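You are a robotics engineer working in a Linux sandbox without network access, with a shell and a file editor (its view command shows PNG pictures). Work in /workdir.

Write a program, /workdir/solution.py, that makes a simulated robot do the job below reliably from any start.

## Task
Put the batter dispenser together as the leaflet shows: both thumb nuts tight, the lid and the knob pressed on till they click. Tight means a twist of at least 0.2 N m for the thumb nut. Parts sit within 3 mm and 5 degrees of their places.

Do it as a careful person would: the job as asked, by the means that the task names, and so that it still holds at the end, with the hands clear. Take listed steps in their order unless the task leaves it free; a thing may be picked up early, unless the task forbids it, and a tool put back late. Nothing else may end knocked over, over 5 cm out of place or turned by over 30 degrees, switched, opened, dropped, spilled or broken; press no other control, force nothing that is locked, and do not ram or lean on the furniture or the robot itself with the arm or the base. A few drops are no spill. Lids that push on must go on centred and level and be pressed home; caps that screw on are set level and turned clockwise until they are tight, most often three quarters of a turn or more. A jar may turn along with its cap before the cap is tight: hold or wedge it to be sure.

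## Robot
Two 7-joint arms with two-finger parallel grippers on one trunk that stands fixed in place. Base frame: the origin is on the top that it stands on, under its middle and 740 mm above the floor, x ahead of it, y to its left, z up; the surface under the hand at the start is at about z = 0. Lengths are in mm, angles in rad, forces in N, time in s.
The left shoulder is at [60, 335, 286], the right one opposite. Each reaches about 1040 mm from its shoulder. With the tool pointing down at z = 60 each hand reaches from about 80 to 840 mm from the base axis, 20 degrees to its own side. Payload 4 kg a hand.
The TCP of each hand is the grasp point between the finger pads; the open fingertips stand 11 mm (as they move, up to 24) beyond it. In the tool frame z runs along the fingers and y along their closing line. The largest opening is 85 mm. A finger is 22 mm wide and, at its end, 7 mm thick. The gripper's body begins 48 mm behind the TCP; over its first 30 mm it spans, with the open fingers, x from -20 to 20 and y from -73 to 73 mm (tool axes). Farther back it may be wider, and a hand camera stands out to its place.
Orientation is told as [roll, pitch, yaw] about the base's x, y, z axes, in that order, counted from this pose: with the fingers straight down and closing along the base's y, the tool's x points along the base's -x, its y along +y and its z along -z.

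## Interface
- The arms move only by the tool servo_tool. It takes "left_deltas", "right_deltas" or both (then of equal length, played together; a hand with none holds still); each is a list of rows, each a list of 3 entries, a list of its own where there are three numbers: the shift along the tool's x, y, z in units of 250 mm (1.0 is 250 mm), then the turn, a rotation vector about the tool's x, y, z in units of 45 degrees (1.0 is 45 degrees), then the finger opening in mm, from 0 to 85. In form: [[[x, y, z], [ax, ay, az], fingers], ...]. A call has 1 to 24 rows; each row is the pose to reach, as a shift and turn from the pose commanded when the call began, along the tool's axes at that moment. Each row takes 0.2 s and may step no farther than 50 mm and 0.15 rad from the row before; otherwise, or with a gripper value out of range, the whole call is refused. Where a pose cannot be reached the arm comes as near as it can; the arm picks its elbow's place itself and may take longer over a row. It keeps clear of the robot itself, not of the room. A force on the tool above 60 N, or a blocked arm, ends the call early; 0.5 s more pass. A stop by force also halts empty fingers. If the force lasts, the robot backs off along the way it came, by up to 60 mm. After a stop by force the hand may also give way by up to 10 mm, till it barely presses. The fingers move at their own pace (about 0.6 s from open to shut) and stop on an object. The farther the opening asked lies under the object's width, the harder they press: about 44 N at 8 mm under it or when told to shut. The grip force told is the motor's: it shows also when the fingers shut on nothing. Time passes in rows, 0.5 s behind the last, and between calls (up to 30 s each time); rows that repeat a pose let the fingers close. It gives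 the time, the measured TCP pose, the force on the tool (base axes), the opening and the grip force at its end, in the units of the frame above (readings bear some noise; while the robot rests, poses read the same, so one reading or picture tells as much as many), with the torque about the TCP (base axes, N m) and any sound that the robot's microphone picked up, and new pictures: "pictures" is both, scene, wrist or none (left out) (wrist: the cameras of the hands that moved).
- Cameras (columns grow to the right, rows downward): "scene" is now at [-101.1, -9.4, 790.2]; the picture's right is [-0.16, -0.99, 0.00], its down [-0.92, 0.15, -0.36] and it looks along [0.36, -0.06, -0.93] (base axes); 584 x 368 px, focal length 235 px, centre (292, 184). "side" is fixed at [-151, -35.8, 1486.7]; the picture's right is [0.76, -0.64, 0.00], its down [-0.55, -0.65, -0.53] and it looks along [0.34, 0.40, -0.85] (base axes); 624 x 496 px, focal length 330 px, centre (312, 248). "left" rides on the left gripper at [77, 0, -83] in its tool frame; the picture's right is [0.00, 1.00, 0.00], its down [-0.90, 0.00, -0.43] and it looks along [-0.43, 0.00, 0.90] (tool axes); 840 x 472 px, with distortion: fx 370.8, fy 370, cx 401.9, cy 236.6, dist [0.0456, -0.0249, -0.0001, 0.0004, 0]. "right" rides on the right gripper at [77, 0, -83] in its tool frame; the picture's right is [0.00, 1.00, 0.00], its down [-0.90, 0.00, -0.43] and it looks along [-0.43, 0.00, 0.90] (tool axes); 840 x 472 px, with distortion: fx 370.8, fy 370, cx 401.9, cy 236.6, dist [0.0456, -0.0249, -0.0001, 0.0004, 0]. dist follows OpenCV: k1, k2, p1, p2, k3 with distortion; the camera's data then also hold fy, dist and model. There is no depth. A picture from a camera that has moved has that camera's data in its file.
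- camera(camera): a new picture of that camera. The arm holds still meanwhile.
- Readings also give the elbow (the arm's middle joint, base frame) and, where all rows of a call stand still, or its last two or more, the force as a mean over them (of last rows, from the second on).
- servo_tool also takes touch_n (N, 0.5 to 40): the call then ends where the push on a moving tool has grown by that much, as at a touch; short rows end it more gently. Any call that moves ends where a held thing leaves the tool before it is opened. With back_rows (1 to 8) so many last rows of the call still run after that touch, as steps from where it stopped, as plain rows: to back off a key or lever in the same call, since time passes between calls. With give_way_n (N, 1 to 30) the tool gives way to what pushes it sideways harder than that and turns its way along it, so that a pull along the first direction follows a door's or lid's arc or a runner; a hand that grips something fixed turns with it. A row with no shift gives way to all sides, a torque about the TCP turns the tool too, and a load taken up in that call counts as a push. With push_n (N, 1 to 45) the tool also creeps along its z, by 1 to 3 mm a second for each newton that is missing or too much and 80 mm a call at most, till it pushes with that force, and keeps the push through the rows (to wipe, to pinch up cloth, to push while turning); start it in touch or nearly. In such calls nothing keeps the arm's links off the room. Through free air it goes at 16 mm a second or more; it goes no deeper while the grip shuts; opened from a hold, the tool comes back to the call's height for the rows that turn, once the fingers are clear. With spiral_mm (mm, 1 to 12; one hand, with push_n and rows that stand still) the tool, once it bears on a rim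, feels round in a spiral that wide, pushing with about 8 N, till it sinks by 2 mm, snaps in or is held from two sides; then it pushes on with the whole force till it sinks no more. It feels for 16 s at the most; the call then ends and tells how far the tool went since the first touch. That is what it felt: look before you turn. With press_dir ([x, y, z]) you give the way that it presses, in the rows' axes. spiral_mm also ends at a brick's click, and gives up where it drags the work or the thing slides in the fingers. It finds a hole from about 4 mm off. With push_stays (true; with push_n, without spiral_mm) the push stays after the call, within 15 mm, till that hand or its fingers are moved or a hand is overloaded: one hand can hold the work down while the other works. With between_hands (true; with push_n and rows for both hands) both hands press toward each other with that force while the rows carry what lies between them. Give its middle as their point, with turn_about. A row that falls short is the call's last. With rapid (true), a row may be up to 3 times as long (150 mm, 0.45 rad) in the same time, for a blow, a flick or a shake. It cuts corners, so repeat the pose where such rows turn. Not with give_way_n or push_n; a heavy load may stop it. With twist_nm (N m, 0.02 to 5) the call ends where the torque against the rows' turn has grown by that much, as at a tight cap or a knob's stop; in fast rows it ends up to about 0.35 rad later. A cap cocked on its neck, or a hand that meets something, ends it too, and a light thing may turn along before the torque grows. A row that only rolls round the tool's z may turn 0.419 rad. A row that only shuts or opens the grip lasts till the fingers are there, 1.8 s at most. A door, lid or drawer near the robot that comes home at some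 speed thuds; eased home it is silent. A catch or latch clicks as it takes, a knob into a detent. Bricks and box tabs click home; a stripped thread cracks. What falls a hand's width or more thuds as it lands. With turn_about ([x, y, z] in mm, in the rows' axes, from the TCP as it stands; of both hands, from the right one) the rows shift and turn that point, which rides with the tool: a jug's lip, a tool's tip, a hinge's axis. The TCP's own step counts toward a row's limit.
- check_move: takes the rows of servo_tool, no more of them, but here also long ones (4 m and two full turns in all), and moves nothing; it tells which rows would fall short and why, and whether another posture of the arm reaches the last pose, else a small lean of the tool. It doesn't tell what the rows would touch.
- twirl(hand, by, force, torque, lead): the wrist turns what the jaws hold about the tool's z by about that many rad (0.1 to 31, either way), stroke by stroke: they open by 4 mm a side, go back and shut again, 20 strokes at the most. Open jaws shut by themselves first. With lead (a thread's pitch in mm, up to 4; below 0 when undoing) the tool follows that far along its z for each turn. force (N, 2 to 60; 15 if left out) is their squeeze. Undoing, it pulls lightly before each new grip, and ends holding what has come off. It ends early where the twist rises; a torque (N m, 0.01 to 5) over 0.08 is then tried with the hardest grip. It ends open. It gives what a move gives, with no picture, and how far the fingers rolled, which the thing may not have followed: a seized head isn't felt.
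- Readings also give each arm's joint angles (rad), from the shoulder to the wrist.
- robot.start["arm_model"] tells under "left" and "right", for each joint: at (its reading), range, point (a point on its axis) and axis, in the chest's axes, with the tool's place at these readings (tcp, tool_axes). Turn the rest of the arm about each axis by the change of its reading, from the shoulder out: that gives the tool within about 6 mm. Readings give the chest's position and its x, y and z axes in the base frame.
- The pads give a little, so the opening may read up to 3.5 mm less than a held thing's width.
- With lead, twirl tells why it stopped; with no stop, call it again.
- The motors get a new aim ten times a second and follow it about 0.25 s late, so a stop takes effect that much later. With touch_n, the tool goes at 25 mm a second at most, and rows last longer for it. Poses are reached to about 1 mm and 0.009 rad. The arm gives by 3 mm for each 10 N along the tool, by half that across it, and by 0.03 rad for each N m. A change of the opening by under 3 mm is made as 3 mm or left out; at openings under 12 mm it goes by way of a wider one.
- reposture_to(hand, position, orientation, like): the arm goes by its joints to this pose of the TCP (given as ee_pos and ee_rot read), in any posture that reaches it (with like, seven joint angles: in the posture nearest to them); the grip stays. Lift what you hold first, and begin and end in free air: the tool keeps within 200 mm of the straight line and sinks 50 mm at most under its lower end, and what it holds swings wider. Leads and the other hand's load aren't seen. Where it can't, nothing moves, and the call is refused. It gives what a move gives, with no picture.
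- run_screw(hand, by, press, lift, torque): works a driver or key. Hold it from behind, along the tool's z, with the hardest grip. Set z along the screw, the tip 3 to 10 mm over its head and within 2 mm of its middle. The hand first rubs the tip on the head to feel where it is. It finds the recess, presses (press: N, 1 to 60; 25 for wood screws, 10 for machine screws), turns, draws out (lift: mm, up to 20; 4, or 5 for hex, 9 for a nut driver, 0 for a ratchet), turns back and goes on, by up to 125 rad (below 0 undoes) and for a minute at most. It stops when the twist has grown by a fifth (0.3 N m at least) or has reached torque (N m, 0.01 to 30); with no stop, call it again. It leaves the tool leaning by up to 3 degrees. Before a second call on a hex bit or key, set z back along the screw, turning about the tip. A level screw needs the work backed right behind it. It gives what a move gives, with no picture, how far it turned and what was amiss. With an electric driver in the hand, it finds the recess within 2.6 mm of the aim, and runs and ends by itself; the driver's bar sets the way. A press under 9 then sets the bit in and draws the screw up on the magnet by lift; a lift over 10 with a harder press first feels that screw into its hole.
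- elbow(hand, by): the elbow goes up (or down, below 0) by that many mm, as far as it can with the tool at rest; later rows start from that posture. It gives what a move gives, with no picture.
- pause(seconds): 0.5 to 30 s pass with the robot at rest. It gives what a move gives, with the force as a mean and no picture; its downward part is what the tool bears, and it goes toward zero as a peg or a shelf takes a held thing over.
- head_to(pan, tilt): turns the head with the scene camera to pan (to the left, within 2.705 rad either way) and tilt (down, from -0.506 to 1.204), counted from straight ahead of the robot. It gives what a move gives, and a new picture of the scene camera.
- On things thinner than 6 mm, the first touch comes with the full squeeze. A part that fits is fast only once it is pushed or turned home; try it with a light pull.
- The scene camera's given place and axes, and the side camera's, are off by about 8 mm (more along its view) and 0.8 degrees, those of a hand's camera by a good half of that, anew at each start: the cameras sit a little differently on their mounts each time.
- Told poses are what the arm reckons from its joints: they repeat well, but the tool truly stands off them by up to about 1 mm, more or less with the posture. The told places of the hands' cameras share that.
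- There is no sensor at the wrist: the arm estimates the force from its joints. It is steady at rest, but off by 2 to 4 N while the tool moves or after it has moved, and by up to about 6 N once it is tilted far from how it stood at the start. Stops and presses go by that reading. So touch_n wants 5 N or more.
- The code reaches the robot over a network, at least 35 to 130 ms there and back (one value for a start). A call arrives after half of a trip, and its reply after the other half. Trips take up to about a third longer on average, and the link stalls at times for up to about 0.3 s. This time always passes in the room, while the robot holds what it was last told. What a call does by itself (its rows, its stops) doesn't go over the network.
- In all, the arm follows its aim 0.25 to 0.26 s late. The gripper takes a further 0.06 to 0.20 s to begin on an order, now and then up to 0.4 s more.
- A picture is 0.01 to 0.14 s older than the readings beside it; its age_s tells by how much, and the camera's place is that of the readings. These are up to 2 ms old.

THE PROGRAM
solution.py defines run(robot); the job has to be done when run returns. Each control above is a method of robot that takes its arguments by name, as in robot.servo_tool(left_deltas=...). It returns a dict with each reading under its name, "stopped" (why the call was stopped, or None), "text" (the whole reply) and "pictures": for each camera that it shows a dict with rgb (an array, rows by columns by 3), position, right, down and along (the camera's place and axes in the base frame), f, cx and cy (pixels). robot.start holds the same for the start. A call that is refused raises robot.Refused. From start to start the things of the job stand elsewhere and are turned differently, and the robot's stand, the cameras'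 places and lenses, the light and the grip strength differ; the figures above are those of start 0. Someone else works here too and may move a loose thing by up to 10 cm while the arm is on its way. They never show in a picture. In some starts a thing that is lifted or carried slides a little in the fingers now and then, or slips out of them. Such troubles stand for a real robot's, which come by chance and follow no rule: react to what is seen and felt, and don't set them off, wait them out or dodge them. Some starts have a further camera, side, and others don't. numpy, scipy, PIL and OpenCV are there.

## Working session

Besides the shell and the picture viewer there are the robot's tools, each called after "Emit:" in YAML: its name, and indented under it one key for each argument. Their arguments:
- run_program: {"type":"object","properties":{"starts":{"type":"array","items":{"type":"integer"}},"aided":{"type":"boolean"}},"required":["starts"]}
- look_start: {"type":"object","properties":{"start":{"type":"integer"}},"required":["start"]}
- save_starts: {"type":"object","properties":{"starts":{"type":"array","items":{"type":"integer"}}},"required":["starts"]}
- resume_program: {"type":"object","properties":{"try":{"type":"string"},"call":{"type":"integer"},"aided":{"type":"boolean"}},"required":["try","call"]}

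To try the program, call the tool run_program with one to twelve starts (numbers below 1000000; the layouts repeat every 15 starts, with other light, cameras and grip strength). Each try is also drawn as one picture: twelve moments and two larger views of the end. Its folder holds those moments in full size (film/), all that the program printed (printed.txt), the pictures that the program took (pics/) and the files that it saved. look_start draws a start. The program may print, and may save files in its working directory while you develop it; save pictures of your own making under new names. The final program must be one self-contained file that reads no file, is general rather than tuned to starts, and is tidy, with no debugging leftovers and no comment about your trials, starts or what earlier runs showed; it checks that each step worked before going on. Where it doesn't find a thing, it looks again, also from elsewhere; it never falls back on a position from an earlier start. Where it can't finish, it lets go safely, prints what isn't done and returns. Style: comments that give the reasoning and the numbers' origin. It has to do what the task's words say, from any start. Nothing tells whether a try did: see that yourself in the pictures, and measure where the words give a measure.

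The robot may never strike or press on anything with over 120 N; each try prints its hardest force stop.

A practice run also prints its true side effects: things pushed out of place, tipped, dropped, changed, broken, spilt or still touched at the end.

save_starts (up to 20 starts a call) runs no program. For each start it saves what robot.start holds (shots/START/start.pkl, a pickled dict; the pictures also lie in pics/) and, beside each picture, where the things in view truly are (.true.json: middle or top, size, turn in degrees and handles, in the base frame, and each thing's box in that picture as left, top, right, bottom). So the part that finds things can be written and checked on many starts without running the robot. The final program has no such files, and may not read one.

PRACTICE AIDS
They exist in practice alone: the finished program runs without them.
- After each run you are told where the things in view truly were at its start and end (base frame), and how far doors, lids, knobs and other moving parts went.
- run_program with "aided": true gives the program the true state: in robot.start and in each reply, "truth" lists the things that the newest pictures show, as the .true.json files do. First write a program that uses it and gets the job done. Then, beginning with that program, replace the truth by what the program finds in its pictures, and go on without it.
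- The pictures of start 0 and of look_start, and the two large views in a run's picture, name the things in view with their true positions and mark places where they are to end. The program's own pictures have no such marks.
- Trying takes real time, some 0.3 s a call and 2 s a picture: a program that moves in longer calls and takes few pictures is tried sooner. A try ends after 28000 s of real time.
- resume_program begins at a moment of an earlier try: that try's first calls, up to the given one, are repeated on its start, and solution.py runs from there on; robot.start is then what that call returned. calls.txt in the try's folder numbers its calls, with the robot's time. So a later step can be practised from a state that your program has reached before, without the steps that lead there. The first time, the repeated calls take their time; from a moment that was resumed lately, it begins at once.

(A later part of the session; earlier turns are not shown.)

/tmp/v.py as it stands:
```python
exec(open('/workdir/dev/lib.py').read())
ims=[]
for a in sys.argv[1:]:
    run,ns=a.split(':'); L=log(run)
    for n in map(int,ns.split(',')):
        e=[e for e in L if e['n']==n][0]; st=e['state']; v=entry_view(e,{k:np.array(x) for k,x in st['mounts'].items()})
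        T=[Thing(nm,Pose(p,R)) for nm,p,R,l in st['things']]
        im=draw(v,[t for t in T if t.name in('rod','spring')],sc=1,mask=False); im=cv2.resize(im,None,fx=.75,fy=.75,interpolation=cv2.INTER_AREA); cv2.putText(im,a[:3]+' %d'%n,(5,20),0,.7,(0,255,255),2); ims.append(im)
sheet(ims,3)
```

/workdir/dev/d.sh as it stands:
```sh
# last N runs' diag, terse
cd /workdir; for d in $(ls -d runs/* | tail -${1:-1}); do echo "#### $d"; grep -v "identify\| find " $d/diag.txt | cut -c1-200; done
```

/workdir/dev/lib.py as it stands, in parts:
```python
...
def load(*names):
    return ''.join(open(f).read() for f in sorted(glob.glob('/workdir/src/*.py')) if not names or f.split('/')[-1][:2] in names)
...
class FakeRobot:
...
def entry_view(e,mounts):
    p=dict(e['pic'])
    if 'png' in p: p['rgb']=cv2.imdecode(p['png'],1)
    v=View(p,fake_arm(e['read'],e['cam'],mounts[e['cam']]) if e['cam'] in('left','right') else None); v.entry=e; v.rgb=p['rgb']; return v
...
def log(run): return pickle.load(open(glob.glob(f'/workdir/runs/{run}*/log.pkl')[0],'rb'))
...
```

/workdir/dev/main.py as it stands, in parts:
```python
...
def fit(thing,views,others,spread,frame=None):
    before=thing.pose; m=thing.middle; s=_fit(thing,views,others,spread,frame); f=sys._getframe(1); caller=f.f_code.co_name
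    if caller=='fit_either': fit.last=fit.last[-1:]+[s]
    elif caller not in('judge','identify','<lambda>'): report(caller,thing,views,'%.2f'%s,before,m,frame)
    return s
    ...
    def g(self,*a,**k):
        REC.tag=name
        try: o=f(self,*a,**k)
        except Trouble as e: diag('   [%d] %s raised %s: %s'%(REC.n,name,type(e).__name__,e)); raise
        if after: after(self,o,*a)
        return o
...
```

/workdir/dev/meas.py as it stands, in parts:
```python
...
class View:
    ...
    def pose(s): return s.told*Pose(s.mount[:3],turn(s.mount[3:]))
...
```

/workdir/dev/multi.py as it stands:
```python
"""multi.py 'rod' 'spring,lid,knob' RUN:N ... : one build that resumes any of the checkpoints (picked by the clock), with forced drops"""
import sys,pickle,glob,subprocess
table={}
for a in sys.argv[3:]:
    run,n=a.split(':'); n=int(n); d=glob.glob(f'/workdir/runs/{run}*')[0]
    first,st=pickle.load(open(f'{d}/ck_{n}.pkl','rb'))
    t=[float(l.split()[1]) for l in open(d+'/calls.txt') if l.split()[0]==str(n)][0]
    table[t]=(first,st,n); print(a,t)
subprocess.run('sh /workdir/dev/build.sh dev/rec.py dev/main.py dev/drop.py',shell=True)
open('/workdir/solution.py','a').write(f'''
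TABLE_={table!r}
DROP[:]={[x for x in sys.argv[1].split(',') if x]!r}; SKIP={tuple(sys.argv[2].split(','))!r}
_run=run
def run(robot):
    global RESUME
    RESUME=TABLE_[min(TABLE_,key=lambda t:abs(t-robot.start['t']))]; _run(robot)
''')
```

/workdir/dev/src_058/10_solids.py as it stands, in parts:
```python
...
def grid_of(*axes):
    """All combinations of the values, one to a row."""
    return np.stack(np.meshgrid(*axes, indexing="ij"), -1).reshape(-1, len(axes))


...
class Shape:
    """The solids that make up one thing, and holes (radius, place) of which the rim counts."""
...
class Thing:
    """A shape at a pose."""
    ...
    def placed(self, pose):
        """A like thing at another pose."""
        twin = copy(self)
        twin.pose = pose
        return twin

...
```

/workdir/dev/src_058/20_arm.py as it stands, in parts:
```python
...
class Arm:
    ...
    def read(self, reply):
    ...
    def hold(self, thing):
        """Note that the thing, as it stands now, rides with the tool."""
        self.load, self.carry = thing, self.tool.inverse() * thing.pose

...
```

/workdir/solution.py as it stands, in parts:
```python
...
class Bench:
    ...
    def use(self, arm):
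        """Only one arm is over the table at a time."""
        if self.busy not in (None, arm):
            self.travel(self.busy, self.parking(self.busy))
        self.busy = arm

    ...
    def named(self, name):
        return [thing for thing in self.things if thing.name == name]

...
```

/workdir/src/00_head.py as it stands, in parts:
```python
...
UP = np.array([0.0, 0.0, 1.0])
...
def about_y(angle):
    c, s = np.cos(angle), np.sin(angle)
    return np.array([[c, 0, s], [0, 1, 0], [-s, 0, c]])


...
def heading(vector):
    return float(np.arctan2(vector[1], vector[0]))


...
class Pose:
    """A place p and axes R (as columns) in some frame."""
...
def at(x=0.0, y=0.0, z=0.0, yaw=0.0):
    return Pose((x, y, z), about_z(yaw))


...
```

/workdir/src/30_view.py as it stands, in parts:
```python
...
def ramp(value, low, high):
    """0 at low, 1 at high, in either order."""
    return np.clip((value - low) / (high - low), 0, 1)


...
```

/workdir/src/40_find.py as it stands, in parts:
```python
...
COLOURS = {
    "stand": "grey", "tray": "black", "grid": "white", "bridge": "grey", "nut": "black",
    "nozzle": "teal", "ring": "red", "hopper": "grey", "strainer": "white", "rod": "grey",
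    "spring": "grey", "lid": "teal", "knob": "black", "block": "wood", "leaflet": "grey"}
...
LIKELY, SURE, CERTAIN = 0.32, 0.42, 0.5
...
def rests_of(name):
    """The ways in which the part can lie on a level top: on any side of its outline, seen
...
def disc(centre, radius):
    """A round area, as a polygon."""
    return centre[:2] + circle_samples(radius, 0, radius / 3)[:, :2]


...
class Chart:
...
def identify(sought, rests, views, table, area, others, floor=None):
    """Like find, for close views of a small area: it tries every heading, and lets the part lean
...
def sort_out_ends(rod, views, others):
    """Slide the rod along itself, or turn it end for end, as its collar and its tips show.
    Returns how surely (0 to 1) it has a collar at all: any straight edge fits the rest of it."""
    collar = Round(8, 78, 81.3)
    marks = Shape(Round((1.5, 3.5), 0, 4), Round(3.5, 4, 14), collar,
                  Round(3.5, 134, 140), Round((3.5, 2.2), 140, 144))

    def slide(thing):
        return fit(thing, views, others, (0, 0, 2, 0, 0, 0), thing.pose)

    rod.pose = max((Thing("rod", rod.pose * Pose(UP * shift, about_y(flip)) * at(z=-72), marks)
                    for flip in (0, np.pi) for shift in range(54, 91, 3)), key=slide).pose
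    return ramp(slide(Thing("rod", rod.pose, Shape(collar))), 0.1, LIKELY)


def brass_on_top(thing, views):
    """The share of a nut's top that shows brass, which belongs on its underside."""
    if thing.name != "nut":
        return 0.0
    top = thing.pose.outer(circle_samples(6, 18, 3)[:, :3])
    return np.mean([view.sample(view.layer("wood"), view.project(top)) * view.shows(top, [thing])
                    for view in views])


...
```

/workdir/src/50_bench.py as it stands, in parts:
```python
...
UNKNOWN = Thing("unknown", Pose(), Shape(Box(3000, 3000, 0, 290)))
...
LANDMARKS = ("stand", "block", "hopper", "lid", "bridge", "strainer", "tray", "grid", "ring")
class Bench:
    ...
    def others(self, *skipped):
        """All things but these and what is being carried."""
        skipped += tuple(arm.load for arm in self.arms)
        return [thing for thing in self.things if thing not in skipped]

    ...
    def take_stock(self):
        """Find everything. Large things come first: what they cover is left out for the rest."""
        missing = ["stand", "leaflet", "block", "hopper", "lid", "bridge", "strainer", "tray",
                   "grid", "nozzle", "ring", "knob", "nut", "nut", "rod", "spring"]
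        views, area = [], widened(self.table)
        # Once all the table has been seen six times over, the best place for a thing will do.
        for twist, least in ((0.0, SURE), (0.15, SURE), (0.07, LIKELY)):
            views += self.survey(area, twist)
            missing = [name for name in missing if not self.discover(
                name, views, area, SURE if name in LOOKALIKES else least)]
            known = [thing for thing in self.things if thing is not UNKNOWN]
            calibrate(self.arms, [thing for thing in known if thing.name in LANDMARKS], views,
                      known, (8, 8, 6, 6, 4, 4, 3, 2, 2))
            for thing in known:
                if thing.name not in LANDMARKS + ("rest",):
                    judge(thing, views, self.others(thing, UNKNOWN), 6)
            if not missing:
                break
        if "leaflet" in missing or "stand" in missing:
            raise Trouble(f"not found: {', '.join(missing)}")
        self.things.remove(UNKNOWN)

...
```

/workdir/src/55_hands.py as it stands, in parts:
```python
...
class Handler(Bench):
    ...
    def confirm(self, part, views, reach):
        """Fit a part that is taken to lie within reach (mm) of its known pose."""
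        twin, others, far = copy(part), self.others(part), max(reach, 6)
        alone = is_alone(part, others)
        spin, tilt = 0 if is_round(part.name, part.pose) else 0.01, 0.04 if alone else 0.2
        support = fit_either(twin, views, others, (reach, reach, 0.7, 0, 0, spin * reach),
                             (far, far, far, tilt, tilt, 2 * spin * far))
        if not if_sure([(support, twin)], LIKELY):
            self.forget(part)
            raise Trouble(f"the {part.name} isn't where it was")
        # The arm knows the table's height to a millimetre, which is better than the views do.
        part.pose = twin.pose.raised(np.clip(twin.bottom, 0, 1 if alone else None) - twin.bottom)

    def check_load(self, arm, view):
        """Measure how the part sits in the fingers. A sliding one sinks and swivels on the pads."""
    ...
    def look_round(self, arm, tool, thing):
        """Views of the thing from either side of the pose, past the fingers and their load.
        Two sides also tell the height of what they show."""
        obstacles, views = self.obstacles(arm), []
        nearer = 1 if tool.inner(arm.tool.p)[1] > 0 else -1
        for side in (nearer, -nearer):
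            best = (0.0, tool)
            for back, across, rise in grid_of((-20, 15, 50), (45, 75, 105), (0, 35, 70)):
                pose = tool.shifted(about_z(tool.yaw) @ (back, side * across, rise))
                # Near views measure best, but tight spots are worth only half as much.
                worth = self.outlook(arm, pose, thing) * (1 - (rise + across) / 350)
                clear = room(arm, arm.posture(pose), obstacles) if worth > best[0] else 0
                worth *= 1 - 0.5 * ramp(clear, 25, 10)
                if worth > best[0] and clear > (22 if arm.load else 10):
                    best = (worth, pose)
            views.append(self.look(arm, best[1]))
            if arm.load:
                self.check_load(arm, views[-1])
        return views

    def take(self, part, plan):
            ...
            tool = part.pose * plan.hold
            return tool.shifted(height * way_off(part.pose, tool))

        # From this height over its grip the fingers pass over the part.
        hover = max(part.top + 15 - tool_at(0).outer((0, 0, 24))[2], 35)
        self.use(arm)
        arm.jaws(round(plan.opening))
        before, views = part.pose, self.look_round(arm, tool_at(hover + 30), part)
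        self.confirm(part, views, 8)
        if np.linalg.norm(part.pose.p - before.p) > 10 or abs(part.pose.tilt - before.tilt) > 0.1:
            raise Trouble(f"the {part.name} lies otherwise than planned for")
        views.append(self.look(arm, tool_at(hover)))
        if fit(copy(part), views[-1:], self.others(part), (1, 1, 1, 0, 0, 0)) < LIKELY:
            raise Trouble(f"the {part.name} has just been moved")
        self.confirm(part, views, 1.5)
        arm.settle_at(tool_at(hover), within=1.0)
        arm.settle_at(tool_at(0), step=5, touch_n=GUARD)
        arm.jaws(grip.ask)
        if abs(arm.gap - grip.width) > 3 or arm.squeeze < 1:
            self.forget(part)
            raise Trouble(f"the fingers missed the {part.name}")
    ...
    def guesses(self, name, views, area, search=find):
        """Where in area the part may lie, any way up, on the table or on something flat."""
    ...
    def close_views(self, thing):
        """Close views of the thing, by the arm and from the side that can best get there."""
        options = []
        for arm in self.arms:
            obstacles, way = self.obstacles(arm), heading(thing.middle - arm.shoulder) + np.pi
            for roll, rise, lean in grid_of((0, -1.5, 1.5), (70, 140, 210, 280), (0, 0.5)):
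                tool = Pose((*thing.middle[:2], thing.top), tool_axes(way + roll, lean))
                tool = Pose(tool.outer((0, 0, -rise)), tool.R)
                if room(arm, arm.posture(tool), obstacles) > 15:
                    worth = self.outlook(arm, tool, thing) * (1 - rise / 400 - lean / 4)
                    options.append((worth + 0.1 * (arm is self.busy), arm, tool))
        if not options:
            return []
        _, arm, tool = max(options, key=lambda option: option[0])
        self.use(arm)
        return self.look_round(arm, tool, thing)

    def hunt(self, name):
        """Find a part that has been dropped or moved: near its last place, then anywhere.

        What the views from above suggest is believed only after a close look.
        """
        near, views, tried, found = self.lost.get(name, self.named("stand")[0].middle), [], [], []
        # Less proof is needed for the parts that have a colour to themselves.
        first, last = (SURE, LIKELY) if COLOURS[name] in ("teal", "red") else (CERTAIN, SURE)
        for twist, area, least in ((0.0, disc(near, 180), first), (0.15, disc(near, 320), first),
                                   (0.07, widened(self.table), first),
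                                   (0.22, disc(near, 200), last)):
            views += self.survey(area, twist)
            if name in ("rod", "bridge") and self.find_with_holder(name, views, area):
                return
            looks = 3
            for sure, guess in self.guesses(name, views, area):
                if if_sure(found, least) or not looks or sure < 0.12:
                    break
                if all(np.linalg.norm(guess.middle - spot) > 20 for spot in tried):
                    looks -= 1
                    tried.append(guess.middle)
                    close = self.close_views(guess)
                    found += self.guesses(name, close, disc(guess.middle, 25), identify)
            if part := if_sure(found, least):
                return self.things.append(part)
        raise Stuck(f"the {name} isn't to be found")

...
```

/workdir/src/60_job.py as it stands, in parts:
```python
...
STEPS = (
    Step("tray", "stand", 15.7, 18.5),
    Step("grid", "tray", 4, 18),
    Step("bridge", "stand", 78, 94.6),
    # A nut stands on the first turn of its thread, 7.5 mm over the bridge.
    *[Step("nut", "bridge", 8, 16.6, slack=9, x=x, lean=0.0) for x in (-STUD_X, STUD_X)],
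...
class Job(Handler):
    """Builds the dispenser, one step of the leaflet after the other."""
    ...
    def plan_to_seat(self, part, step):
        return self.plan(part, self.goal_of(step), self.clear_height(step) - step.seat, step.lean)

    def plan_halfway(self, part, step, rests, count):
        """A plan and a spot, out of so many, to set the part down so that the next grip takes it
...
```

```bash
cd /workdir && grep -n "def grid_of" -A4 src/*.py && python - <<'E'
import re
def sub(f,a,b):
    s=open(f).read(); assert s.count(a)==1,(f,a,s.count(a)); open(f,'w').write(s.replace(a,b))
sub('src/40_find.py','''def brass_on_top(thing, views):''','''def settle_leaflet(leaflet, views, others):
    """Fit the leaflet in all views at once, facing either way and slid along its length: in a
    single view its foot fits both ways round, and its printed lines pass for its ends."""
    def support(twin):
        fit(twin, views, others, (40, 40, 0, 0, 0, 0.06))
        return fit(twin, views, others, (10, 10, 0, 0, 0, 0.02))

    leaflet.pose = max((leaflet.placed(leaflet.pose * at(x, yaw=yaw))
                        for x in range(-150, 151, 50) for yaw in (0, np.pi)), key=support).pose


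def brass_on_top(thing, views):''')
sub('src/50_bench.py','''                if thing.name not in LANDMARKS + ("rest",):
''','''                if thing.name == "leaflet":
                    settle_leaflet(thing, views, self.others(thing, UNKNOWN))
                elif thing.name not in LANDMARKS + ("rest",):
''')
sub('src/55_hands.py','''            for back, across, rise in grid_of((-20, 15, 50), (45, 75, 105), (0, 35, 70)):
''','''            for back, across, rise in product((-20, 15, 50, 110, 170), (45, 75, 105), (0, 35, 70)):
                if back > 50 and best[0] > 0.15:
                    break  # only a hand that leans far needs so much distance to see under it
''')
sub('dev/main.py',"('judge','identify','<lambda>')","('judge','identify','<lambda>','slide','support')")
E
cat > /tmp/r.py <<'E'
exec(open('/workdir/dev/lib.py').read())
L=log('069')
for ns in ((492,493),(494,495),(496,497),(677,678),(711,712),(737,738),(759,760),(419,420),(441,442)):
    E=[x for x in L if x['n'] in ns]; st=E[-1]['state']; M={k:np.array(x) for k,x in st['mounts'].items()}
    views=[entry_view(x,M) for x in E]; others=[Thing(n,Pose(p,R)) for n,p,R,l in st['things'] if n not in('rod','spring')]
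    T=[t for t in E[-1]['truth'] if t['name']=='valve rod']
    if not T: continue
    T=T[0]; c=np.array(T['centre'],float)
    F=identify(Thing('rod'),rests_of('rod'),views,np.array(st['table']),disc(c,25),others)
    print(ns,c,T['tilt'],T['yaw'],' | '.join('%.2f %s t%.0f y%.0f'%(s,np.round(g.middle-c,1),np.degrees(g.pose.tilt),np.degrees(heading(g.pose.R[:,2]))) for s,g in F[:4]))
print([(np.degrees(r.tilt),r.p) for r in rests_of('rod')])
E
python /tmp/r.py
```

```text
src/10_solids.py:11:def grid_of(*axes):
src/10_solids.py-12-    """All combinations of the values, one to a row."""
src/10_solids.py-13-    return np.stack(np.meshgrid(*axes, indexing="ij"), -1).reshape(-1, len(axes))
src/10_solids.py-14-
src/10_solids.py-15-
(492, 493) [594. 335.   8.] 87 18.0 0.46 [-0.7  0.2 -1.2] t86 y-71 | 0.46 [-0.7  0.2 -1.2] t86 y-71 | 0.31 [-0.7  0.2 -1.2] t86 y-71 | 0.28 [ 0.4 -2.3 -0.5] t93 y-75
(494, 495) [594. 335.   8.] 87 18.0 0.45 [-1.1 -0.1 -2. ] t86 y-71 | 0.38 [-1.  -2.5 -1.3] t94 y-73 | 0.38 [-0.9 -2.8 -1.4] t93 y-73 | 0.37 [-1.9 -0.3 -2. ] t86 y-71
(496, 497) [594. 335.   8.] 87 18.0 0.48 [-0.8  0.7 -1.5] t85 y-71 | 0.47 [-0.7  0.6 -1.3] t85 y-71 | 0.41 [ 0.4 -2.2 -0.5] t93 y-74 | 0.32 [-0.8  0.6 -1.4] t85 y-71
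(677, 678) [594. 335.   8.] 87 18.0 0.45 [-0.3 -0.  -1.6] t86 y-71 | 0.43 [-0.3 -2.   1.1] t93 y-69 | 0.41 [-0.1 -2.2  0.8] t93 y-70 | 0.38 [  5.5 -17.3  -0.3] t93 y109
(711, 712) [668. 404.   8.] 87 -48.0 0.51 [1.  0.5 0.2] t93 y-140 | 0.51 [ 1.   0.6 -0. ] t93 y-140 | 0.48 [ 0.4  0.9 -1.3] t87 y-138 | 0.47 [ 0.2  1.1 -1.8] t86 y-137
(737, 738) [666. 403.   8.] 87 -49.0 0.58 [ 0.6 -0.1  0.9] t93 y-141 | 0.58 [ 0.6 -0.1  0.9] t93 y-141 | 0.55 [ 0.2  0.5 -0.8] t89 y-139 | 0.55 [ 0.2  0.5 -0.7] t89 y-139
(759, 760) [681. 385.   8.] 87 136.0 0.56 [ 0.3  1.1 -1. ] t88 y-134 | 0.55 [ 0.3  1.1 -1. ] t88 y-134 | 0.55 [ 0.8  1.1 -0.2] t92 y-136 | 0.55 [ 0.8  1.1 -0.2] t92 y-136
(419, 420) [411.  45.   8.] 87 113.0 0.59 [-0.3  1.  -1.2] t86 y24 | 0.59 [-0.3  1.  -1.1] t86 y24 | 0.52 [-0.4 -0.2  0.4] t90 y27 | 0.48 [13.   6.6  0.2] t89 y-152
(441, 442) [419.  50.   8.] 87 114.0 0.58 [-0.8  0.2 -0.6] t86 y25 | 0.57 [-0.9  0.2 -0.7] t86 y25 | 0.53 [-1.  -0.9  0.5] t90 y27 | 0.46 [12.4  6.1  0.5] t89 y-152
[(np.float64(0.0), array([0., 0., 0.])), (np.float64(86.69813432556501), array([0.  , 0.  , 3.49]))]
```

```bash
cd /workdir && cat > /tmp/r.py <<'E'
exec(open('/workdir/dev/lib.py').read())
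for run in ('069','064','065','066','070','071','072'):
  L=[x for x in log(run) if x['tag']=='hunt' and x['cam']!='scene']
  k=0
  while k<len(L)-1:
    E=L[k:k+2]; z=[x['read'][x['cam']+'_ee_pos'][2] for x in E]
    if max(z)>360 or E[1]['n']-E[0]['n']>3: k+=1; continue
    k+=2
    st=E[-1]['state']; M={k:np.array(x) for k,x in st['mounts'].items()}
    if 'rod' in [t[0] for t in st['things']]: continue
    views=[entry_view(x,M) for x in E]; others=[Thing(n,Pose(p,R)) for n,p,R,l in st['things'] if n not in('rod','spring')]
    c=np.mean([v.tool.p-v.tool.R[:,2]/v.tool.R[2,2]*(v.tool.p[2]-10) for v in views],0)
    T=[t for t in E[-1]['truth'] if t['name']=='valve rod']; tc=np.array(T[0]['centre']) if T else np.full(3,9999.)
    job=Job(FakeRobot(dict(E[-1]['read'],text='',stopped=None))); job.things=others; job.table=np.array(st['table'])
    F=job.guesses('rod',views,disc(c,50),identify)
    tr=[s for s,g in F if np.linalg.norm(g.middle-tc)<8]; fa=[(s,np.linalg.norm(g.middle-tc)) for s,g in F if np.linalg.norm(g.middle-tc)>=8]
    print(run,E[0]['n'],np.round(c[:2]),'true %.2f'%max(tr+[0]),'false %.2f at %.0f'%max(fa+[(0,0)]),flush=True)
E
timeout 570 python /tmp/r.py
```

```text
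069 419 [426.  33.] true 0.59 false 0.45 at 15
069 441 [433.  38.] true 0.57 false 0.37 at 11
069 492 [595. 336.] true 0.46 false 0.29 at 14
069 494 [592. 340.] true 0.43 false 0.36 at 8
069 496 [605. 307.] true 0.48 false 0.41 at 14
069 509 [472. 617.] true 0.00 false 0.24 at 325
069 511 [492. 636.] true 0.00 false 0.26 at 405
069 513 [460. 579.] true 0.00 false 0.32 at 293
069 580 [577. 336.] true 0.38 false 0.28 at 10
069 582 [612. 328.] true 0.46 false 0.40 at 13
069 584 [607. 303.] true 0.42 false 0.35 at 12
069 597 [375. 434.] true 0.00 false 0.33 at 251
069 602 [466. 577.] true 0.00 false 0.23 at 287
069 612 [330. 409.] true 0.00 false 0.28 at 377
069 649 [495. 614.] true 0.00 false 0.21 at 351
069 651 [379. 460.] true 0.00 false 0.13 at 321
```

```bash
cd /workdir && python - <<'E'
def sub(f,a,b):
    s=open(f).read(); assert s.count(a)==1,(f,a,s.count(a)); open(f,'w').write(s.replace(a,b))
sub('src/40_find.py','''    rod.pose = max((Thing("rod", rod.pose * Pose(UP * shift, about_y(flip)) * at(z=-72), marks)
                    for flip in (0, np.pi) for shift in range(54, 91, 3)), key=slide).pose
    return ramp(slide(Thing("rod", rod.pose, Shape(collar))), 0.1, LIKELY)
''','''    start = rod.pose
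    rod.pose = max((Thing("rod", start * Pose(UP * shift, about_y(flip)) * at(z=-72), marks)
                    for flip in (0, np.pi) for shift in range(54, 91, 3)), key=slide).pose
    # Turned end for end it has its lighter end down, which is less likely.
    likely = 1 if start.R[:, 2] @ rod.pose.R[:, 2] > 0 else 0.85
    return likely * ramp(slide(Thing("rod", rod.pose, Shape(collar))), 0.1, LIKELY)
''')
sub('src/55_hands.py','''        # Less proof is needed for the parts that have a colour to themselves.
        first, last = (SURE, LIKELY) if COLOURS[name] in ("teal", "red") else (CERTAIN, SURE)
''','''        # Less proof is needed for the parts that their colour or their collar gives away.
        marked = COLOURS[name] in ("teal", "red") or name == "rod"
        first, last = (SURE, LIKELY) if marked else (CERTAIN, SURE)
''')
E
grep -v "identify\| find \|slide rod" runs/071_start148/diag.txt | cut -c1-190 | grep -n -B6 -A8 "NOROUTE" | head -50; cat dev/drop.py; cat dev/dry.sh
```

```text
7-== step 9 rod call 418 t 1059 real 11
8-   [425] hunted rod [390.  91.  20.] tilt 76 err [ 0.3 -0.5 -0. ] truetilt 76
9-   [431] confirm rod x2 sup 0.63/0.63 moved [-0.6 -0.6  1. ] [-0.   0.  -0.3] at [375.1  22.7   3.2] tilt 75.7 err [-0.3 -1.1  1. ] truetilt 76
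10-   [432] take rod x1 sup 0.70 moved [-0.2 -0.3 -0. ] [0. 0. 0.] at [374.9  22.4   3.4] tilt 75.7 err [-0.5 -1.4  1.2] truetilt 76
11-   [432] confirm rod x3 sup 0.65/0.65 moved [-0.1  0.  -0.1] [0. 0. 0.] at [375.1  22.7   3.3] tilt 75.7 err [-0.3 -1.1  1.1] truetilt 76
12-   [438] took rod left lean 90 gap 7.2
13:   [439] NOROUTE left [ 0.83  0.69 -0.03  1.78  0.29  0.85  0.72] goal [  99. -148.   87.] [1.52 0.67 0.   1.67 0.07 0.83 1.02] rooms 3.8442866592577447 10.941783997497536
14-   [444] check_load rod x1 sup 0.68/0.68 moved [-0.   0.3  0.1] [-0.   0.  -0.2] at [218.1 -17.9  63.6] tilt 86.8 err [-0.2 -0.7  0.7] truetilt 87
15-== step 9 rod call 448 t 1155 real 111
16-   [487] hunted rod [198. -87.   6.] tilt 86 err [-1.6 -0.2 -1. ] truetilt 87
17-   [499] confirm rod x2 sup 0.47/0.46 moved [1.7 0.4 1.5] [ 0.  -0.  -0.2] at [215.1 -16.5   3. ] tilt 86.4 err [0.1 0.2 0.5] truetilt 87
18-   [500] take rod x1 sup 0.31 moved [-0.  -0.2 -0.8] [0. 0. 0.] at [215.  -16.7   2.7] tilt 86.4 err [0.1 0.  0.3] truetilt 87
19-   [500] take raised Trouble: the rod has just been moved
20-== step 9 rod call 502 t 1380 real 303
21-   [505] confirm rod x2 sup 0.50/0.52 moved [ 0.1  0.4 -0.7] [ 0.  -0.  -0.1] at [215.3 -16.1   2.8] tilt 86.4 err [0.2 0.6 0.4] truetilt 87

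DROP=[]
_carry=Job.carry_over
def carry_over(self,arm):
    if arm.load.name in DROP:
        DROP.remove(arm.load.name); way=unit((self.named('stand')[0].pose.p-arm.tool.p)*(1,1,0))
        rng=np.random.default_rng(int(abs(arm.tool.p[0])*10))
        for k in range(20):
            end=arm.tool.shifted(about_z(rng.uniform(-1,1)*k/5)@way*60)
            if all(room(arm,arm.posture(arm.tool.shifted((end.p-arm.tool.p)*s)),self.obstacles(arm))>10 for s in(.3,.6,1)): break
        else: end=arm.tool
        if arm.load.name=='rod':
            shift=end.p-arm.tool.p; arm.line_to(end,step=15); end=arm.tool.shifted(shift*0.7)
            if room(arm,arm.posture(end),self.obstacles(arm))<10: end=arm.tool.shifted(-shift*0.3)
        diag('   [%d] FORCED DROP'%REC.n,arm.load.name,'bottom %.0f'%arm.load.bottom,np.round(end.p-arm.tool.p))
        arm.asked=GRIPS[arm.load.name].width+8; arm.line_to(end,step=15)
    return _carry(self,arm)
Job.carry_over=carry_over
_hunt=Job.hunt
def hunt(self,name):
    _hunt(self,name); t=self.things[-1]; diag('   [%d] hunted'%REC.n,t.name,np.round(t.middle),'tilt %.0f'%np.degrees(t.pose.tilt),versus(t))
Job.hunt=hunt
cd /workdir; (OMP_NUM_THREADS=1 python dev/dry.py 0 1 2 3 4 5 6 7 > /tmp/a.txt 2>&1 & OMP_NUM_THREADS=1 python dev/dry.py 8 9 10 11 12 13 14 > /tmp/b.txt 2>&1; wait); cat /tmp/a.txt /tmp/b.txt | cut -c1-330
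```

```bash
cd /workdir && python - <<'E'
def sub(f,a,b):
    s=open(f).read(); assert s.count(a)==1,(f,a,s.count(a)); open(f,'w').write(s.replace(a,b))
sub('src/55_hands.py','''        """Fit a part that is taken to lie within reach (mm) of its known pose."""
''','''        """Fit a part that is taken to lie within reach (mm) of its known pose; return the support
        that it finds."""
''')
sub('src/55_hands.py','''1 if alone else None) - twin.bottom)
''','''1 if alone else None) - twin.bottom)
        return support
''')
sub('src/55_hands.py','''        self.confirm(part, views, 8)
        if np''','''        least = min(LIKELY, 0.6 * self.confirm(part, views, 8))
        if np''')
sub('src/55_hands.py','''(1, 1, 1, 0, 0, 0)) < LIKELY:''','''(1, 1, 1, 0, 0, 0)) < least:''')
E
python dev/multi.py rod spring,lid,knob 052_start143:400 051_start130:363 && python - <<'E'
# the checkpoint of 143 holds the turned-round leaflet; put the fitted one in its place
import re
s=open('/workdir/solution.py').read()
s+='''
_restore=restore
def restore(job,st):
    _restore(job,st); lf=job.named('leaflet')[0]
    if abs(lf.pose.p[0]-338)<2: lf.pose=at(336,592,0,np.radians(50.5))
    if abs(lf.pose.p[1]+38)<2: lf.pose=at(172,51,0,np.radians(89.1))
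'''
open('/workdir/solution.py','w').write(s)
E
```

```text
052_start143:400 1157.2
051_start130:363 977.8
```

Emit:
resume_program:
  try: "052_start143"
  call: 400
  aided: true

```text
start 143: the program ran to its end; ended at 1731 s after 124 calls; force stops 0; side effects: none; picture: runs/073_start143/film.png
truly, at the start (base frame, mm): dispenser stand middle [386.0, 203.0, 48.0], turned 55.0 degrees; drip tray middle [588.0, 269.0, 9.0], turned -29.0 degrees; drip grid middle [717.0, 467.0, 14.0], turned -131.0 degrees; bridge plate middle [519.0, 496.0, 18.0], turned 70.0 degrees; nozzle middle [93.0, 215.0, 30.0], turned -87.0 degrees; seal ring middle [524.0, 157.0, 4.0], turned -12.0 degrees; hopper middle [206.0, 298.0, 50.0], turned -45.0 degrees; strainer middle [85.0, -98.0, 14.0], turned 89.0 degrees; valve rod middle [334.0, -35.0, 72.0], turned 43.0 degrees; spring middle [228.0, 92.0, 16.0], turned 148.0 degrees; thumb nut middle [562.0, 374.0, 9.0], turned -62.0 degrees; thumb nut middle [304.0, 53.0, 9.0], turned 55.0 degrees; hopper lid middle [158.0, 33.0, 17.0], turned 143.0 degrees; lift knob middle [736.0, 329.0, 14.0], turned 180.0 degrees; leaflet middle [335.0, 591.0, 133.0], turned 50.0 degrees; drying block middle [302.0, -65.0, 15.0], turned 43.0 degrees
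truly, at the end (base frame, mm): dispenser stand middle [385.0, 203.0, 48.0], turned 55.0 degrees; drip tray middle [384.0, 203.0, 25.0], turned 55.0 degrees; drip grid middle [385.0, 203.0, 34.0], turned -125.0 degrees; bridge plate middle [386.0, 204.0, 82.0], turned 55.0 degrees; nozzle middle [385.0, 205.0, 90.0], turned -47.0 degrees; hopper middle [385.0, 204.0, 154.0], turned -38.0 degrees; strainer middle [386.0, 204.0, 168.0], turned -171.0 degrees; valve rod middle [378.0, 90.0, 22.0], turned 142.0 degrees; spring middle [228.0, 92.0, 16.0], turned 148.0 degrees; thumb nut middle [432.0, 271.0, 95.0], turned -92.0 degrees; thumb nut middle [338.0, 136.0, 95.0], turned 148.0 degrees; hopper lid middle [158.0, 33.0, 17.0], turned 143.0 degrees; lift knob middle [736.0, 329.0, 14.0], turned 180.0 degrees; drying block middle [302.0, -65.0, 15.0], turned 43.0 degrees
rod: it left the fingers; trying again
rod: no grip reaches the rod; trying again
rod: the rod lies otherwise than planned for; trying again
rod: the rod has just been moved; trying again
rod: the rod isn't where it was; trying again
rod: no grip reaches the rod; trying again
rod: the rod isn't where it was; trying again
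FAILED after 9 Trouble('the rod lies otherwise than planned for')
real 664 cpu 450 MB 238
```

```bash
cd /workdir && sh dev/d.sh 1 | head -50; python - <<'E'
exec(open('/workdir/dev/lib.py').read())
print([e['n'] for e in log('073')])
E
```

```text
#### runs/073_start143
== step 9 rod call 400 t 1157 real 0
   [403] confirm rod x2 sup 0.78/0.79 moved [-0.1 -0.1  0. ] [0. 0. 0.] at [334.2 -34.6   0. ]  err [0.2 0.4 0. ]
   [404] take rod x1 sup 0.73 moved [ 0.1  0.1 -0.1] [0. 0. 0.] at [334.3 -34.5  -0.1]  err [ 0.3  0.5 -0.1]
   [404] confirm rod x3 sup 0.76/0.76 moved [ 0.  0. -0.] [0. 0. 0.] at [334.3 -34.5  -0. ]  err [ 0.3  0.5 -0. ]
   [411] took rod left lean 0 gap 7.2
   [413] FORCED DROP rod bottom 45 [ 9. 41.  0.]
== step 9 rod call 416 t 1179 real 14
   [420] hunted rod [377.  88.  22.] tilt 87 err [-0.8 -1.7  0.5] truetilt 74
== step 9 rod call 422 t 1227 real 97
   [453] hunted rod [383. 101.  23.] tilt 88 err [ 5.2 11.4  1. ] truetilt 74
   [465] confirm rod x2 sup 0.34/0.46 moved [ 4.8  0.2 -9.3] [  4.7  -1.8 -10.9] at [429.7 160.2  17. ] tilt 92.6 err [10.  11.6 -8.3] truetilt 74
   [465] take raised Trouble: the rod lies otherwise than planned for
== step 9 rod call 467 t 1453 real 339
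   [472] confirm rod x2 sup 0.33/0.38 moved [ 4.6 -5.  -1.1] [-0.   0.  -0.6] at [434.8 154.8  15.9] tilt 92.6 err [14.5  6.6 -9.4] truetilt 74
   [475] take rod x1 sup 0.20 moved [ 0.7  0.3 -0.4] [0. 0. 0.] at [435.5 155.1  15.5] tilt 92.6 err [15.2  6.9 -9.8] truetilt 74
   [475] take raised Trouble: the rod has just been moved
== step 9 rod call 477 t 1476 real 357
   [480] confirm rod x2 sup 0.30/0.33 moved [ 0.7  0.6 -1.1] [-0.  -0.  -0.2] at [435.7 155.2  14.8] tilt 92.6 err [ 15.2   7.2 -10.4] truetilt 74
   [480] take raised Trouble: the rod isn't where it was
== step 9 rod call 482 t 1487 real 367
   [488] hunted rod [377.  89.  23.] tilt 86 err [-0.6 -1.4  1.4] truetilt 74
== step 9 rod call 490 t 1540 real 446
   [497] hunted rod [384. 102.  23.] tilt 87 err [ 6.  11.8  0.6] truetilt 74
   [501] confirm rod x2 sup 0.28/0.36 moved [ 4.  -9.3  0. ] [-0.  -0.  -4.9] at [423.9 154.9  18.9] tilt 87.0 err [10.1  2.6  0.6] truetilt 74
   [501] take raised Trouble: the rod isn't where it was
== step 9 rod call 503 t 1603 real 526
   [519] hunted rod [386. 105.  22.] tilt 87 err [ 7.7 15.2  0.2] truetilt 74
   [524] confirm rod x2 sup 0.30/0.41 moved [ 0.1 -5.8 -5.9] [  3.1  -1.  -11.4] at [428.1 157.7  16.5] tilt 90.2 err [ 7.9  9.3 -5.7] truetilt 74
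   [524] take raised Trouble: the rod lies otherwise than planned for
Traceback (most recent call last):
  File "solution.py", line 2334, in run
    if step.part not in SKIP: job.persevere(step)
                              ~~~~~~~~~~~~~^^^^^^
  File "solution.py", line 2213, in persevere
    raise trouble
  File "solution.py", line 2208, in persevere
    return self.do(step)
           ~~~~~~~^^^^^^
  File "solution.py", line 2322, in do
    return _do(self,step)
  File "solution.py", line 2161, in do
    part = self.put_in(step)
  File "solution.py", line 2141, in put_in
    self.fetch(step)
    ~~~~~~~~~~^^^^^^
  File "solution.py", line 1999, in fetch
    return self.take(part, plan)
           ~~~~~~~~~^^^^^^^^^^^^
  File "solution.py", line 2308, in g
[402, 403, 404, 417, 418, 419, 420, 423, 424, 425, 426, 430, 431, 435, 436, 438, 439, 447, 448, 452, 453, 464, 465, 471, 472, 475, 479, 480, 485, 486, 487, 488, 494, 495, 496, 497, 500, 501, 506, 507, 508, 509, 513, 514, 518, 519, 523, 524]
```

```bash
cd /workdir && python /tmp/v.py 073:419,420,464,465,487,488 2>&1 | tail -3
```

```text
(no output)
```

View /workdir/pics/m.png

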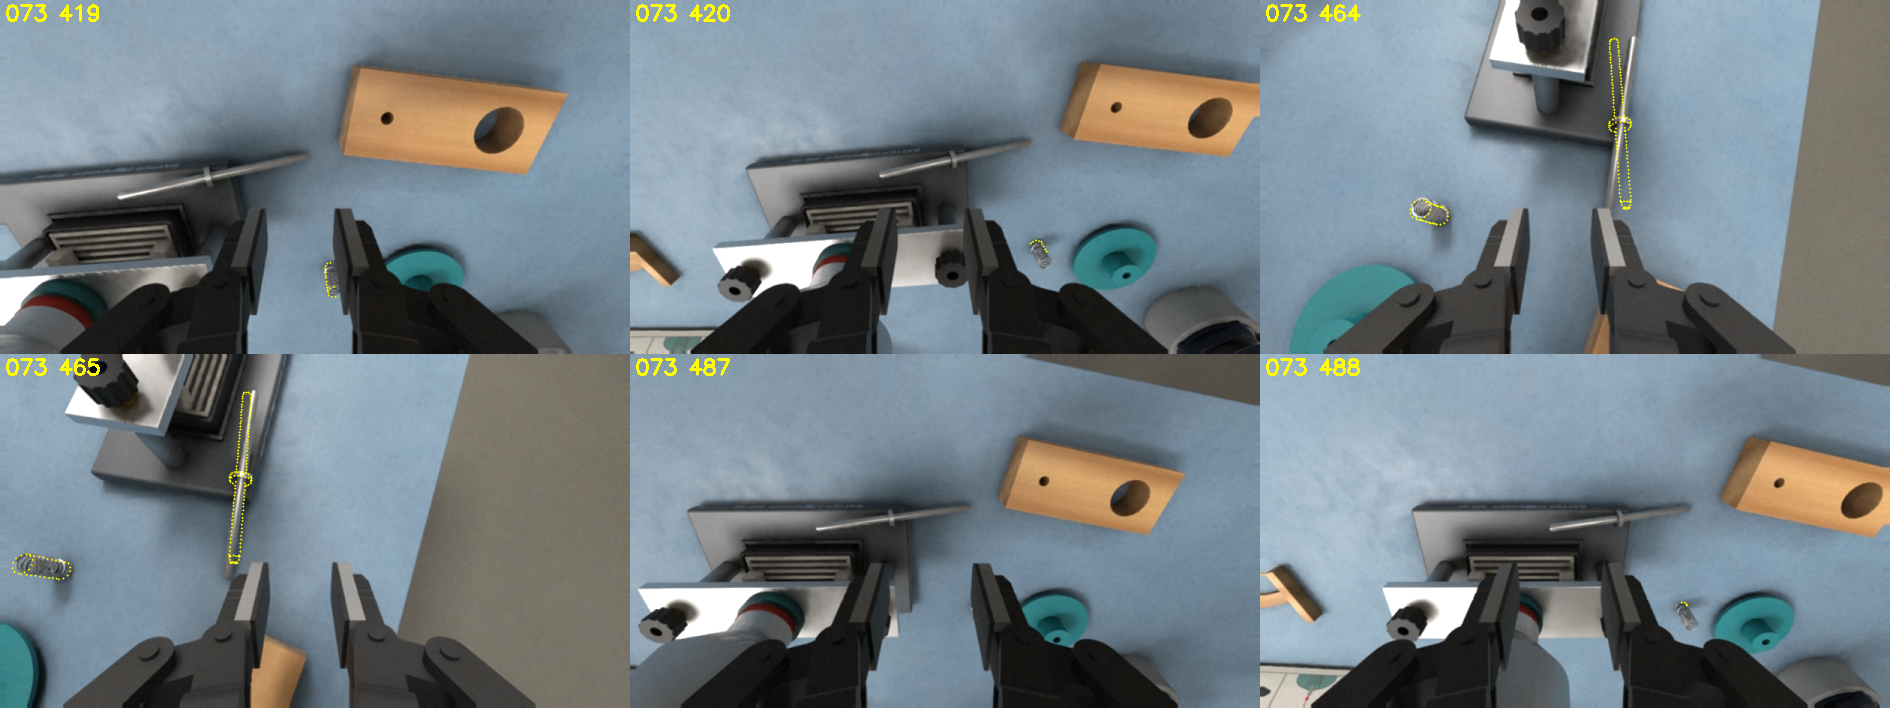

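```bash
cd /workdir && python - <<'E'
def sub(f,a,b):
    s=open(f).read(); assert s.count(a)==1,(f,a,s.count(a)); open(f,'w').write(s.replace(a,b))
sub('src/55_hands.py','''            for roll, rise, lean in grid_of((0, -1.5, 1.5), (70, 140, 210, 280), (0, 0.5)):
''','''            for roll, rise, lean in grid_of(0.75 * np.arange(-3, 4), (70, 140, 210, 280), (0, 0.5)):
''')
sub('src/55_hands.py','''                    options.append((worth + 0.1 * (arm is self.busy), arm, tool))
''','''                    # Two views tell a lying part's slope only if they stand on its two sides.
                    worth *= 1 - 0.7 * abs(tool.R[:, 1] @ thing.pose.R[:, 2])
                    options.append((worth + 0.1 * (arm is self.busy), arm, tool))
''')
E
cat > /tmp/r.py <<'E'
exec(open('/workdir/dev/lib.py').read())
L=log('073')
for ns in ((464,465),(471,472),(500,501),(523,524),(419,420),(419,420,464,465)):
    E=[x for x in L if x['n'] in ns]; st=E[-1]['state']; M={k:np.array(x) for k,x in st['mounts'].items()}
    views=[entry_view(x,M) for x in E]
    job=Job(FakeRobot(dict(E[-1]['read'],text='',stopped=None))); job.table=np.array(st['table']); job.things=[]
    for nm,p,R,l in st['things']: job.things.append(Thing(nm,Pose(p,R))); job.things[-1].loose=l
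    job.built=[job.things[i] for i in st['built']]; job.things=[t for t in job.things if t.name!='rod']; job.busy=job.arms[0]
    c=np.array([378,90,22.])
    F=job.guesses('rod',views,disc(c,25),identify)
    print(ns,' | '.join('%.2f %s t%.0f y%.0f'%(s,np.round(g.middle-c,1),np.degrees(g.pose.tilt),np.degrees(heading(g.pose.R[:,2]))) for s,g in F[:4]),flush=True)
    if ns==(464,465): rod=F[0][1]
job.things.append(rod); step=STEPS[9]; t=time.time()
p=job.plan_to_seat(rod,step); print('direct',p and (p.arm.side,np.round(p.hold.p),np.degrees(p.hold.tilt)),time.time()-t)
w=job.plan_halfway(rod,step,rests_of('rod')[1:2],12); print('half',w and (w[0].arm.side,np.round(w[0].hold.p),np.degrees(w[0].hold.tilt),w[1].p),time.time()-t)
E
python /tmp/r.py
```

```text
(464, 465) 0.41 [ 0.4  0.4 -1.1] t77 y56 | 0.28 [ 1.2  0.9 -3. ] t78 y56 | 0.25 [ 1.4 -3.5 -4.7] t77 y52 | 0.21 [11.   9.1 -1.8] t87 y-123
(471, 472) 0.31 [-0.8 -3.   1.6] t93 y70 | 0.28 [12.2 15.   1. ] t101 y-125 | 0.25 [-0.5 -2.7  1.5] t72 y55 | 0.23 [13.2 13.9  2.2] t94 y-121
(500, 501) 0.40 [ 0.2 -0.2 -0.7] t77 y56 | 0.33 [ 0.2 -0.1 -0.3] t77 y56 | 0.20 [-38.3  28.3  79. ] t180 y0 | 0.17 [ 1.3 -3.8 -3.5] t76 y52
(523, 524) 0.26 [ 0.5  0.5 -1.8] t77 y56 | 0.18 [-0.5 -2.1 -5. ] t90 y-126 | 0.16 [ 3.6  0.2 -4.9] t76 y52 | 0.13 [14.  17.4 -7.6] t93 y-125
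(419, 420) 0.52 [-0.7 -1.9  0.8] t87 y61 | 0.52 [1.2 1.2 1.4] t87 y62 | 0.49 [ 8.  14.9  0.6] t87 y-116 | 0.46 [-0.6  2.3 -3.7] t76 y57
(419, 420, 464, 465) 0.50 [0.1 0.1 0.2] t75 y57 | 0.32 [13.  10.6  1.5] t87 y-123 | 0.31 [-0.3  1.6 -3. ] t78 y58 | 0.26 [13.3  6.2 -0.1] t86 y-127
direct None 1.3504633903503418
half ('left', array([-21.,   0.,  39.]), np.float64(90.04562616446076), array([645.  , 301.71,   3.49])) 6.682193040847778
```

```bash
cd /workdir && python - <<'E'
def sub(f,a,b):
    s=open(f).read(); assert s.count(a)==1,(f,a,s.count(a)); open(f,'w').write(s.replace(a,b))
sub('src/55_hands.py','''                    # Two views tell a lying part's slope only if they stand on its two sides.
                    worth *= 1 - 0.7 * abs(tool.R[:, 1] @ thing.pose.R[:, 2])
''','')
sub('src/55_hands.py','''        if not options:
            return []
        _, arm, tool = max(options, key=lambda option: option[0])
        self.use(arm)
        return self.look_round(arm, tool, thing)
''','''        # Two views don't tell the slope of a rod that lies in line with them, so it gets four.
        while options and len(views) < (4 if thing.name == "rod" else 2):
            _, arm, tool = max(options, key=lambda option: option[0])
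            self.use(arm)
            views += self.look_round(arm, tool, thing)
            options = [option for option in options if abs(option[2].R[:, 1] @ tool.R[:, 1]) < 0.8]
        return views
''')
sub('src/55_hands.py','''        options = []
        for arm in self.arms:
            obstacles, way''','''        options, views = [], []
        for arm in self.arms:
            obstacles, way''')
E
cat > /tmp/lf.py <<'E'

_restore=restore
def restore(job,st):
    _restore(job,st); lf=job.named('leaflet')[0]
    if abs(lf.pose.p[0]-338)<2: lf.pose=at(336,592,0,np.radians(50.5))
    if abs(lf.pose.p[1]+38)<2: lf.pose=at(172,51,0,np.radians(89.1))
E
python dev/multi.py "" spring,lid,knob 073_start143:416 && cat /tmp/lf.py >> solution.py && python - <<'E'
import pickle
print([t[0] for t in pickle.load(open('/workdir/runs/073_start143/ck_416.pkl','rb'))[1]['things']])
s=open('/workdir/solution.py').read()
s+='''
_restore2=restore
def restore(job,st):
    _restore2(job,st); job.lost['rod']=np.array([345.,10,118])
'''
open('/workdir/solution.py','w').write(s)
E
```

```text
073_start143:416 1178.7
['rest', 'stand', 'leaflet', 'block', 'hopper', 'lid', 'bridge', 'strainer', 'tray', 'grid', 'nozzle', 'ring', 'knob', 'nut', 'nut', 'spring']
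```

Emit:
resume_program:
  try: "073_start143"
  call: 416
  aided: true

```text
start 143: the program ran to its end; ended at 2386 s after 378 calls; force stops 0; side effects: bd rod is still touched; picture: runs/074_start143/film.png
truly, at the start (base frame, mm): dispenser stand middle [386.0, 203.0, 48.0], turned 55.0 degrees; drip tray middle [588.0, 269.0, 9.0], turned -29.0 degrees; drip grid middle [717.0, 467.0, 14.0], turned -131.0 degrees; bridge plate middle [519.0, 496.0, 18.0], turned 70.0 degrees; nozzle middle [93.0, 215.0, 30.0], turned -87.0 degrees; seal ring middle [524.0, 157.0, 4.0], turned -12.0 degrees; hopper middle [206.0, 298.0, 50.0], turned -45.0 degrees; strainer middle [85.0, -98.0, 14.0], turned 89.0 degrees; valve rod middle [334.0, -35.0, 72.0], turned 43.0 degrees; spring middle [228.0, 92.0, 16.0], turned 148.0 degrees; thumb nut middle [562.0, 374.0, 9.0], turned -62.0 degrees; thumb nut middle [304.0, 53.0, 9.0], turned 55.0 degrees; hopper lid middle [158.0, 33.0, 17.0], turned 143.0 degrees; lift knob middle [736.0, 329.0, 14.0], turned 180.0 degrees; leaflet middle [335.0, 591.0, 133.0], turned 50.0 degrees; drying block middle [302.0, -65.0, 15.0], turned 43.0 degrees
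truly, at the end (base frame, mm): dispenser stand middle [385.0, 203.0, 48.0], turned 55.0 degrees; drip tray middle [384.0, 203.0, 25.0], turned 55.0 degrees; drip grid middle [385.0, 203.0, 34.0], turned -125.0 degrees; bridge plate middle [386.0, 204.0, 82.0], turned 55.0 degrees; nozzle middle [385.0, 205.0, 90.0], turned -47.0 degrees; hopper middle [385.0, 204.0, 154.0], turned -38.0 degrees; strainer middle [386.0, 204.0, 168.0], turned -171.0 degrees; valve rod middle [341.0, 230.0, 301.0], turned -80.0 degrees; spring middle [228.0, 92.0, 16.0], turned 148.0 degrees; thumb nut middle [432.0, 271.0, 95.0], turned -92.0 degrees; thumb nut middle [338.0, 136.0, 95.0], turned 148.0 degrees; hopper lid middle [158.0, 33.0, 17.0], turned 143.0 degrees; lift knob middle [736.0, 329.0, 14.0], turned 180.0 degrees
rod: it left the fingers; trying again
rod: it left the fingers; trying again
rod: the hopper isn't where it was; trying again
rod: the hopper isn't where it was; trying again
rod: the hopper isn't where it was; trying again
rod: the hopper isn't where it was; trying again
rod: the hopper isn't where it was; trying again
FAILED after 9 Shifted("the hopper isn't where it was")
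real 1014 cpu 554 MB 338
```

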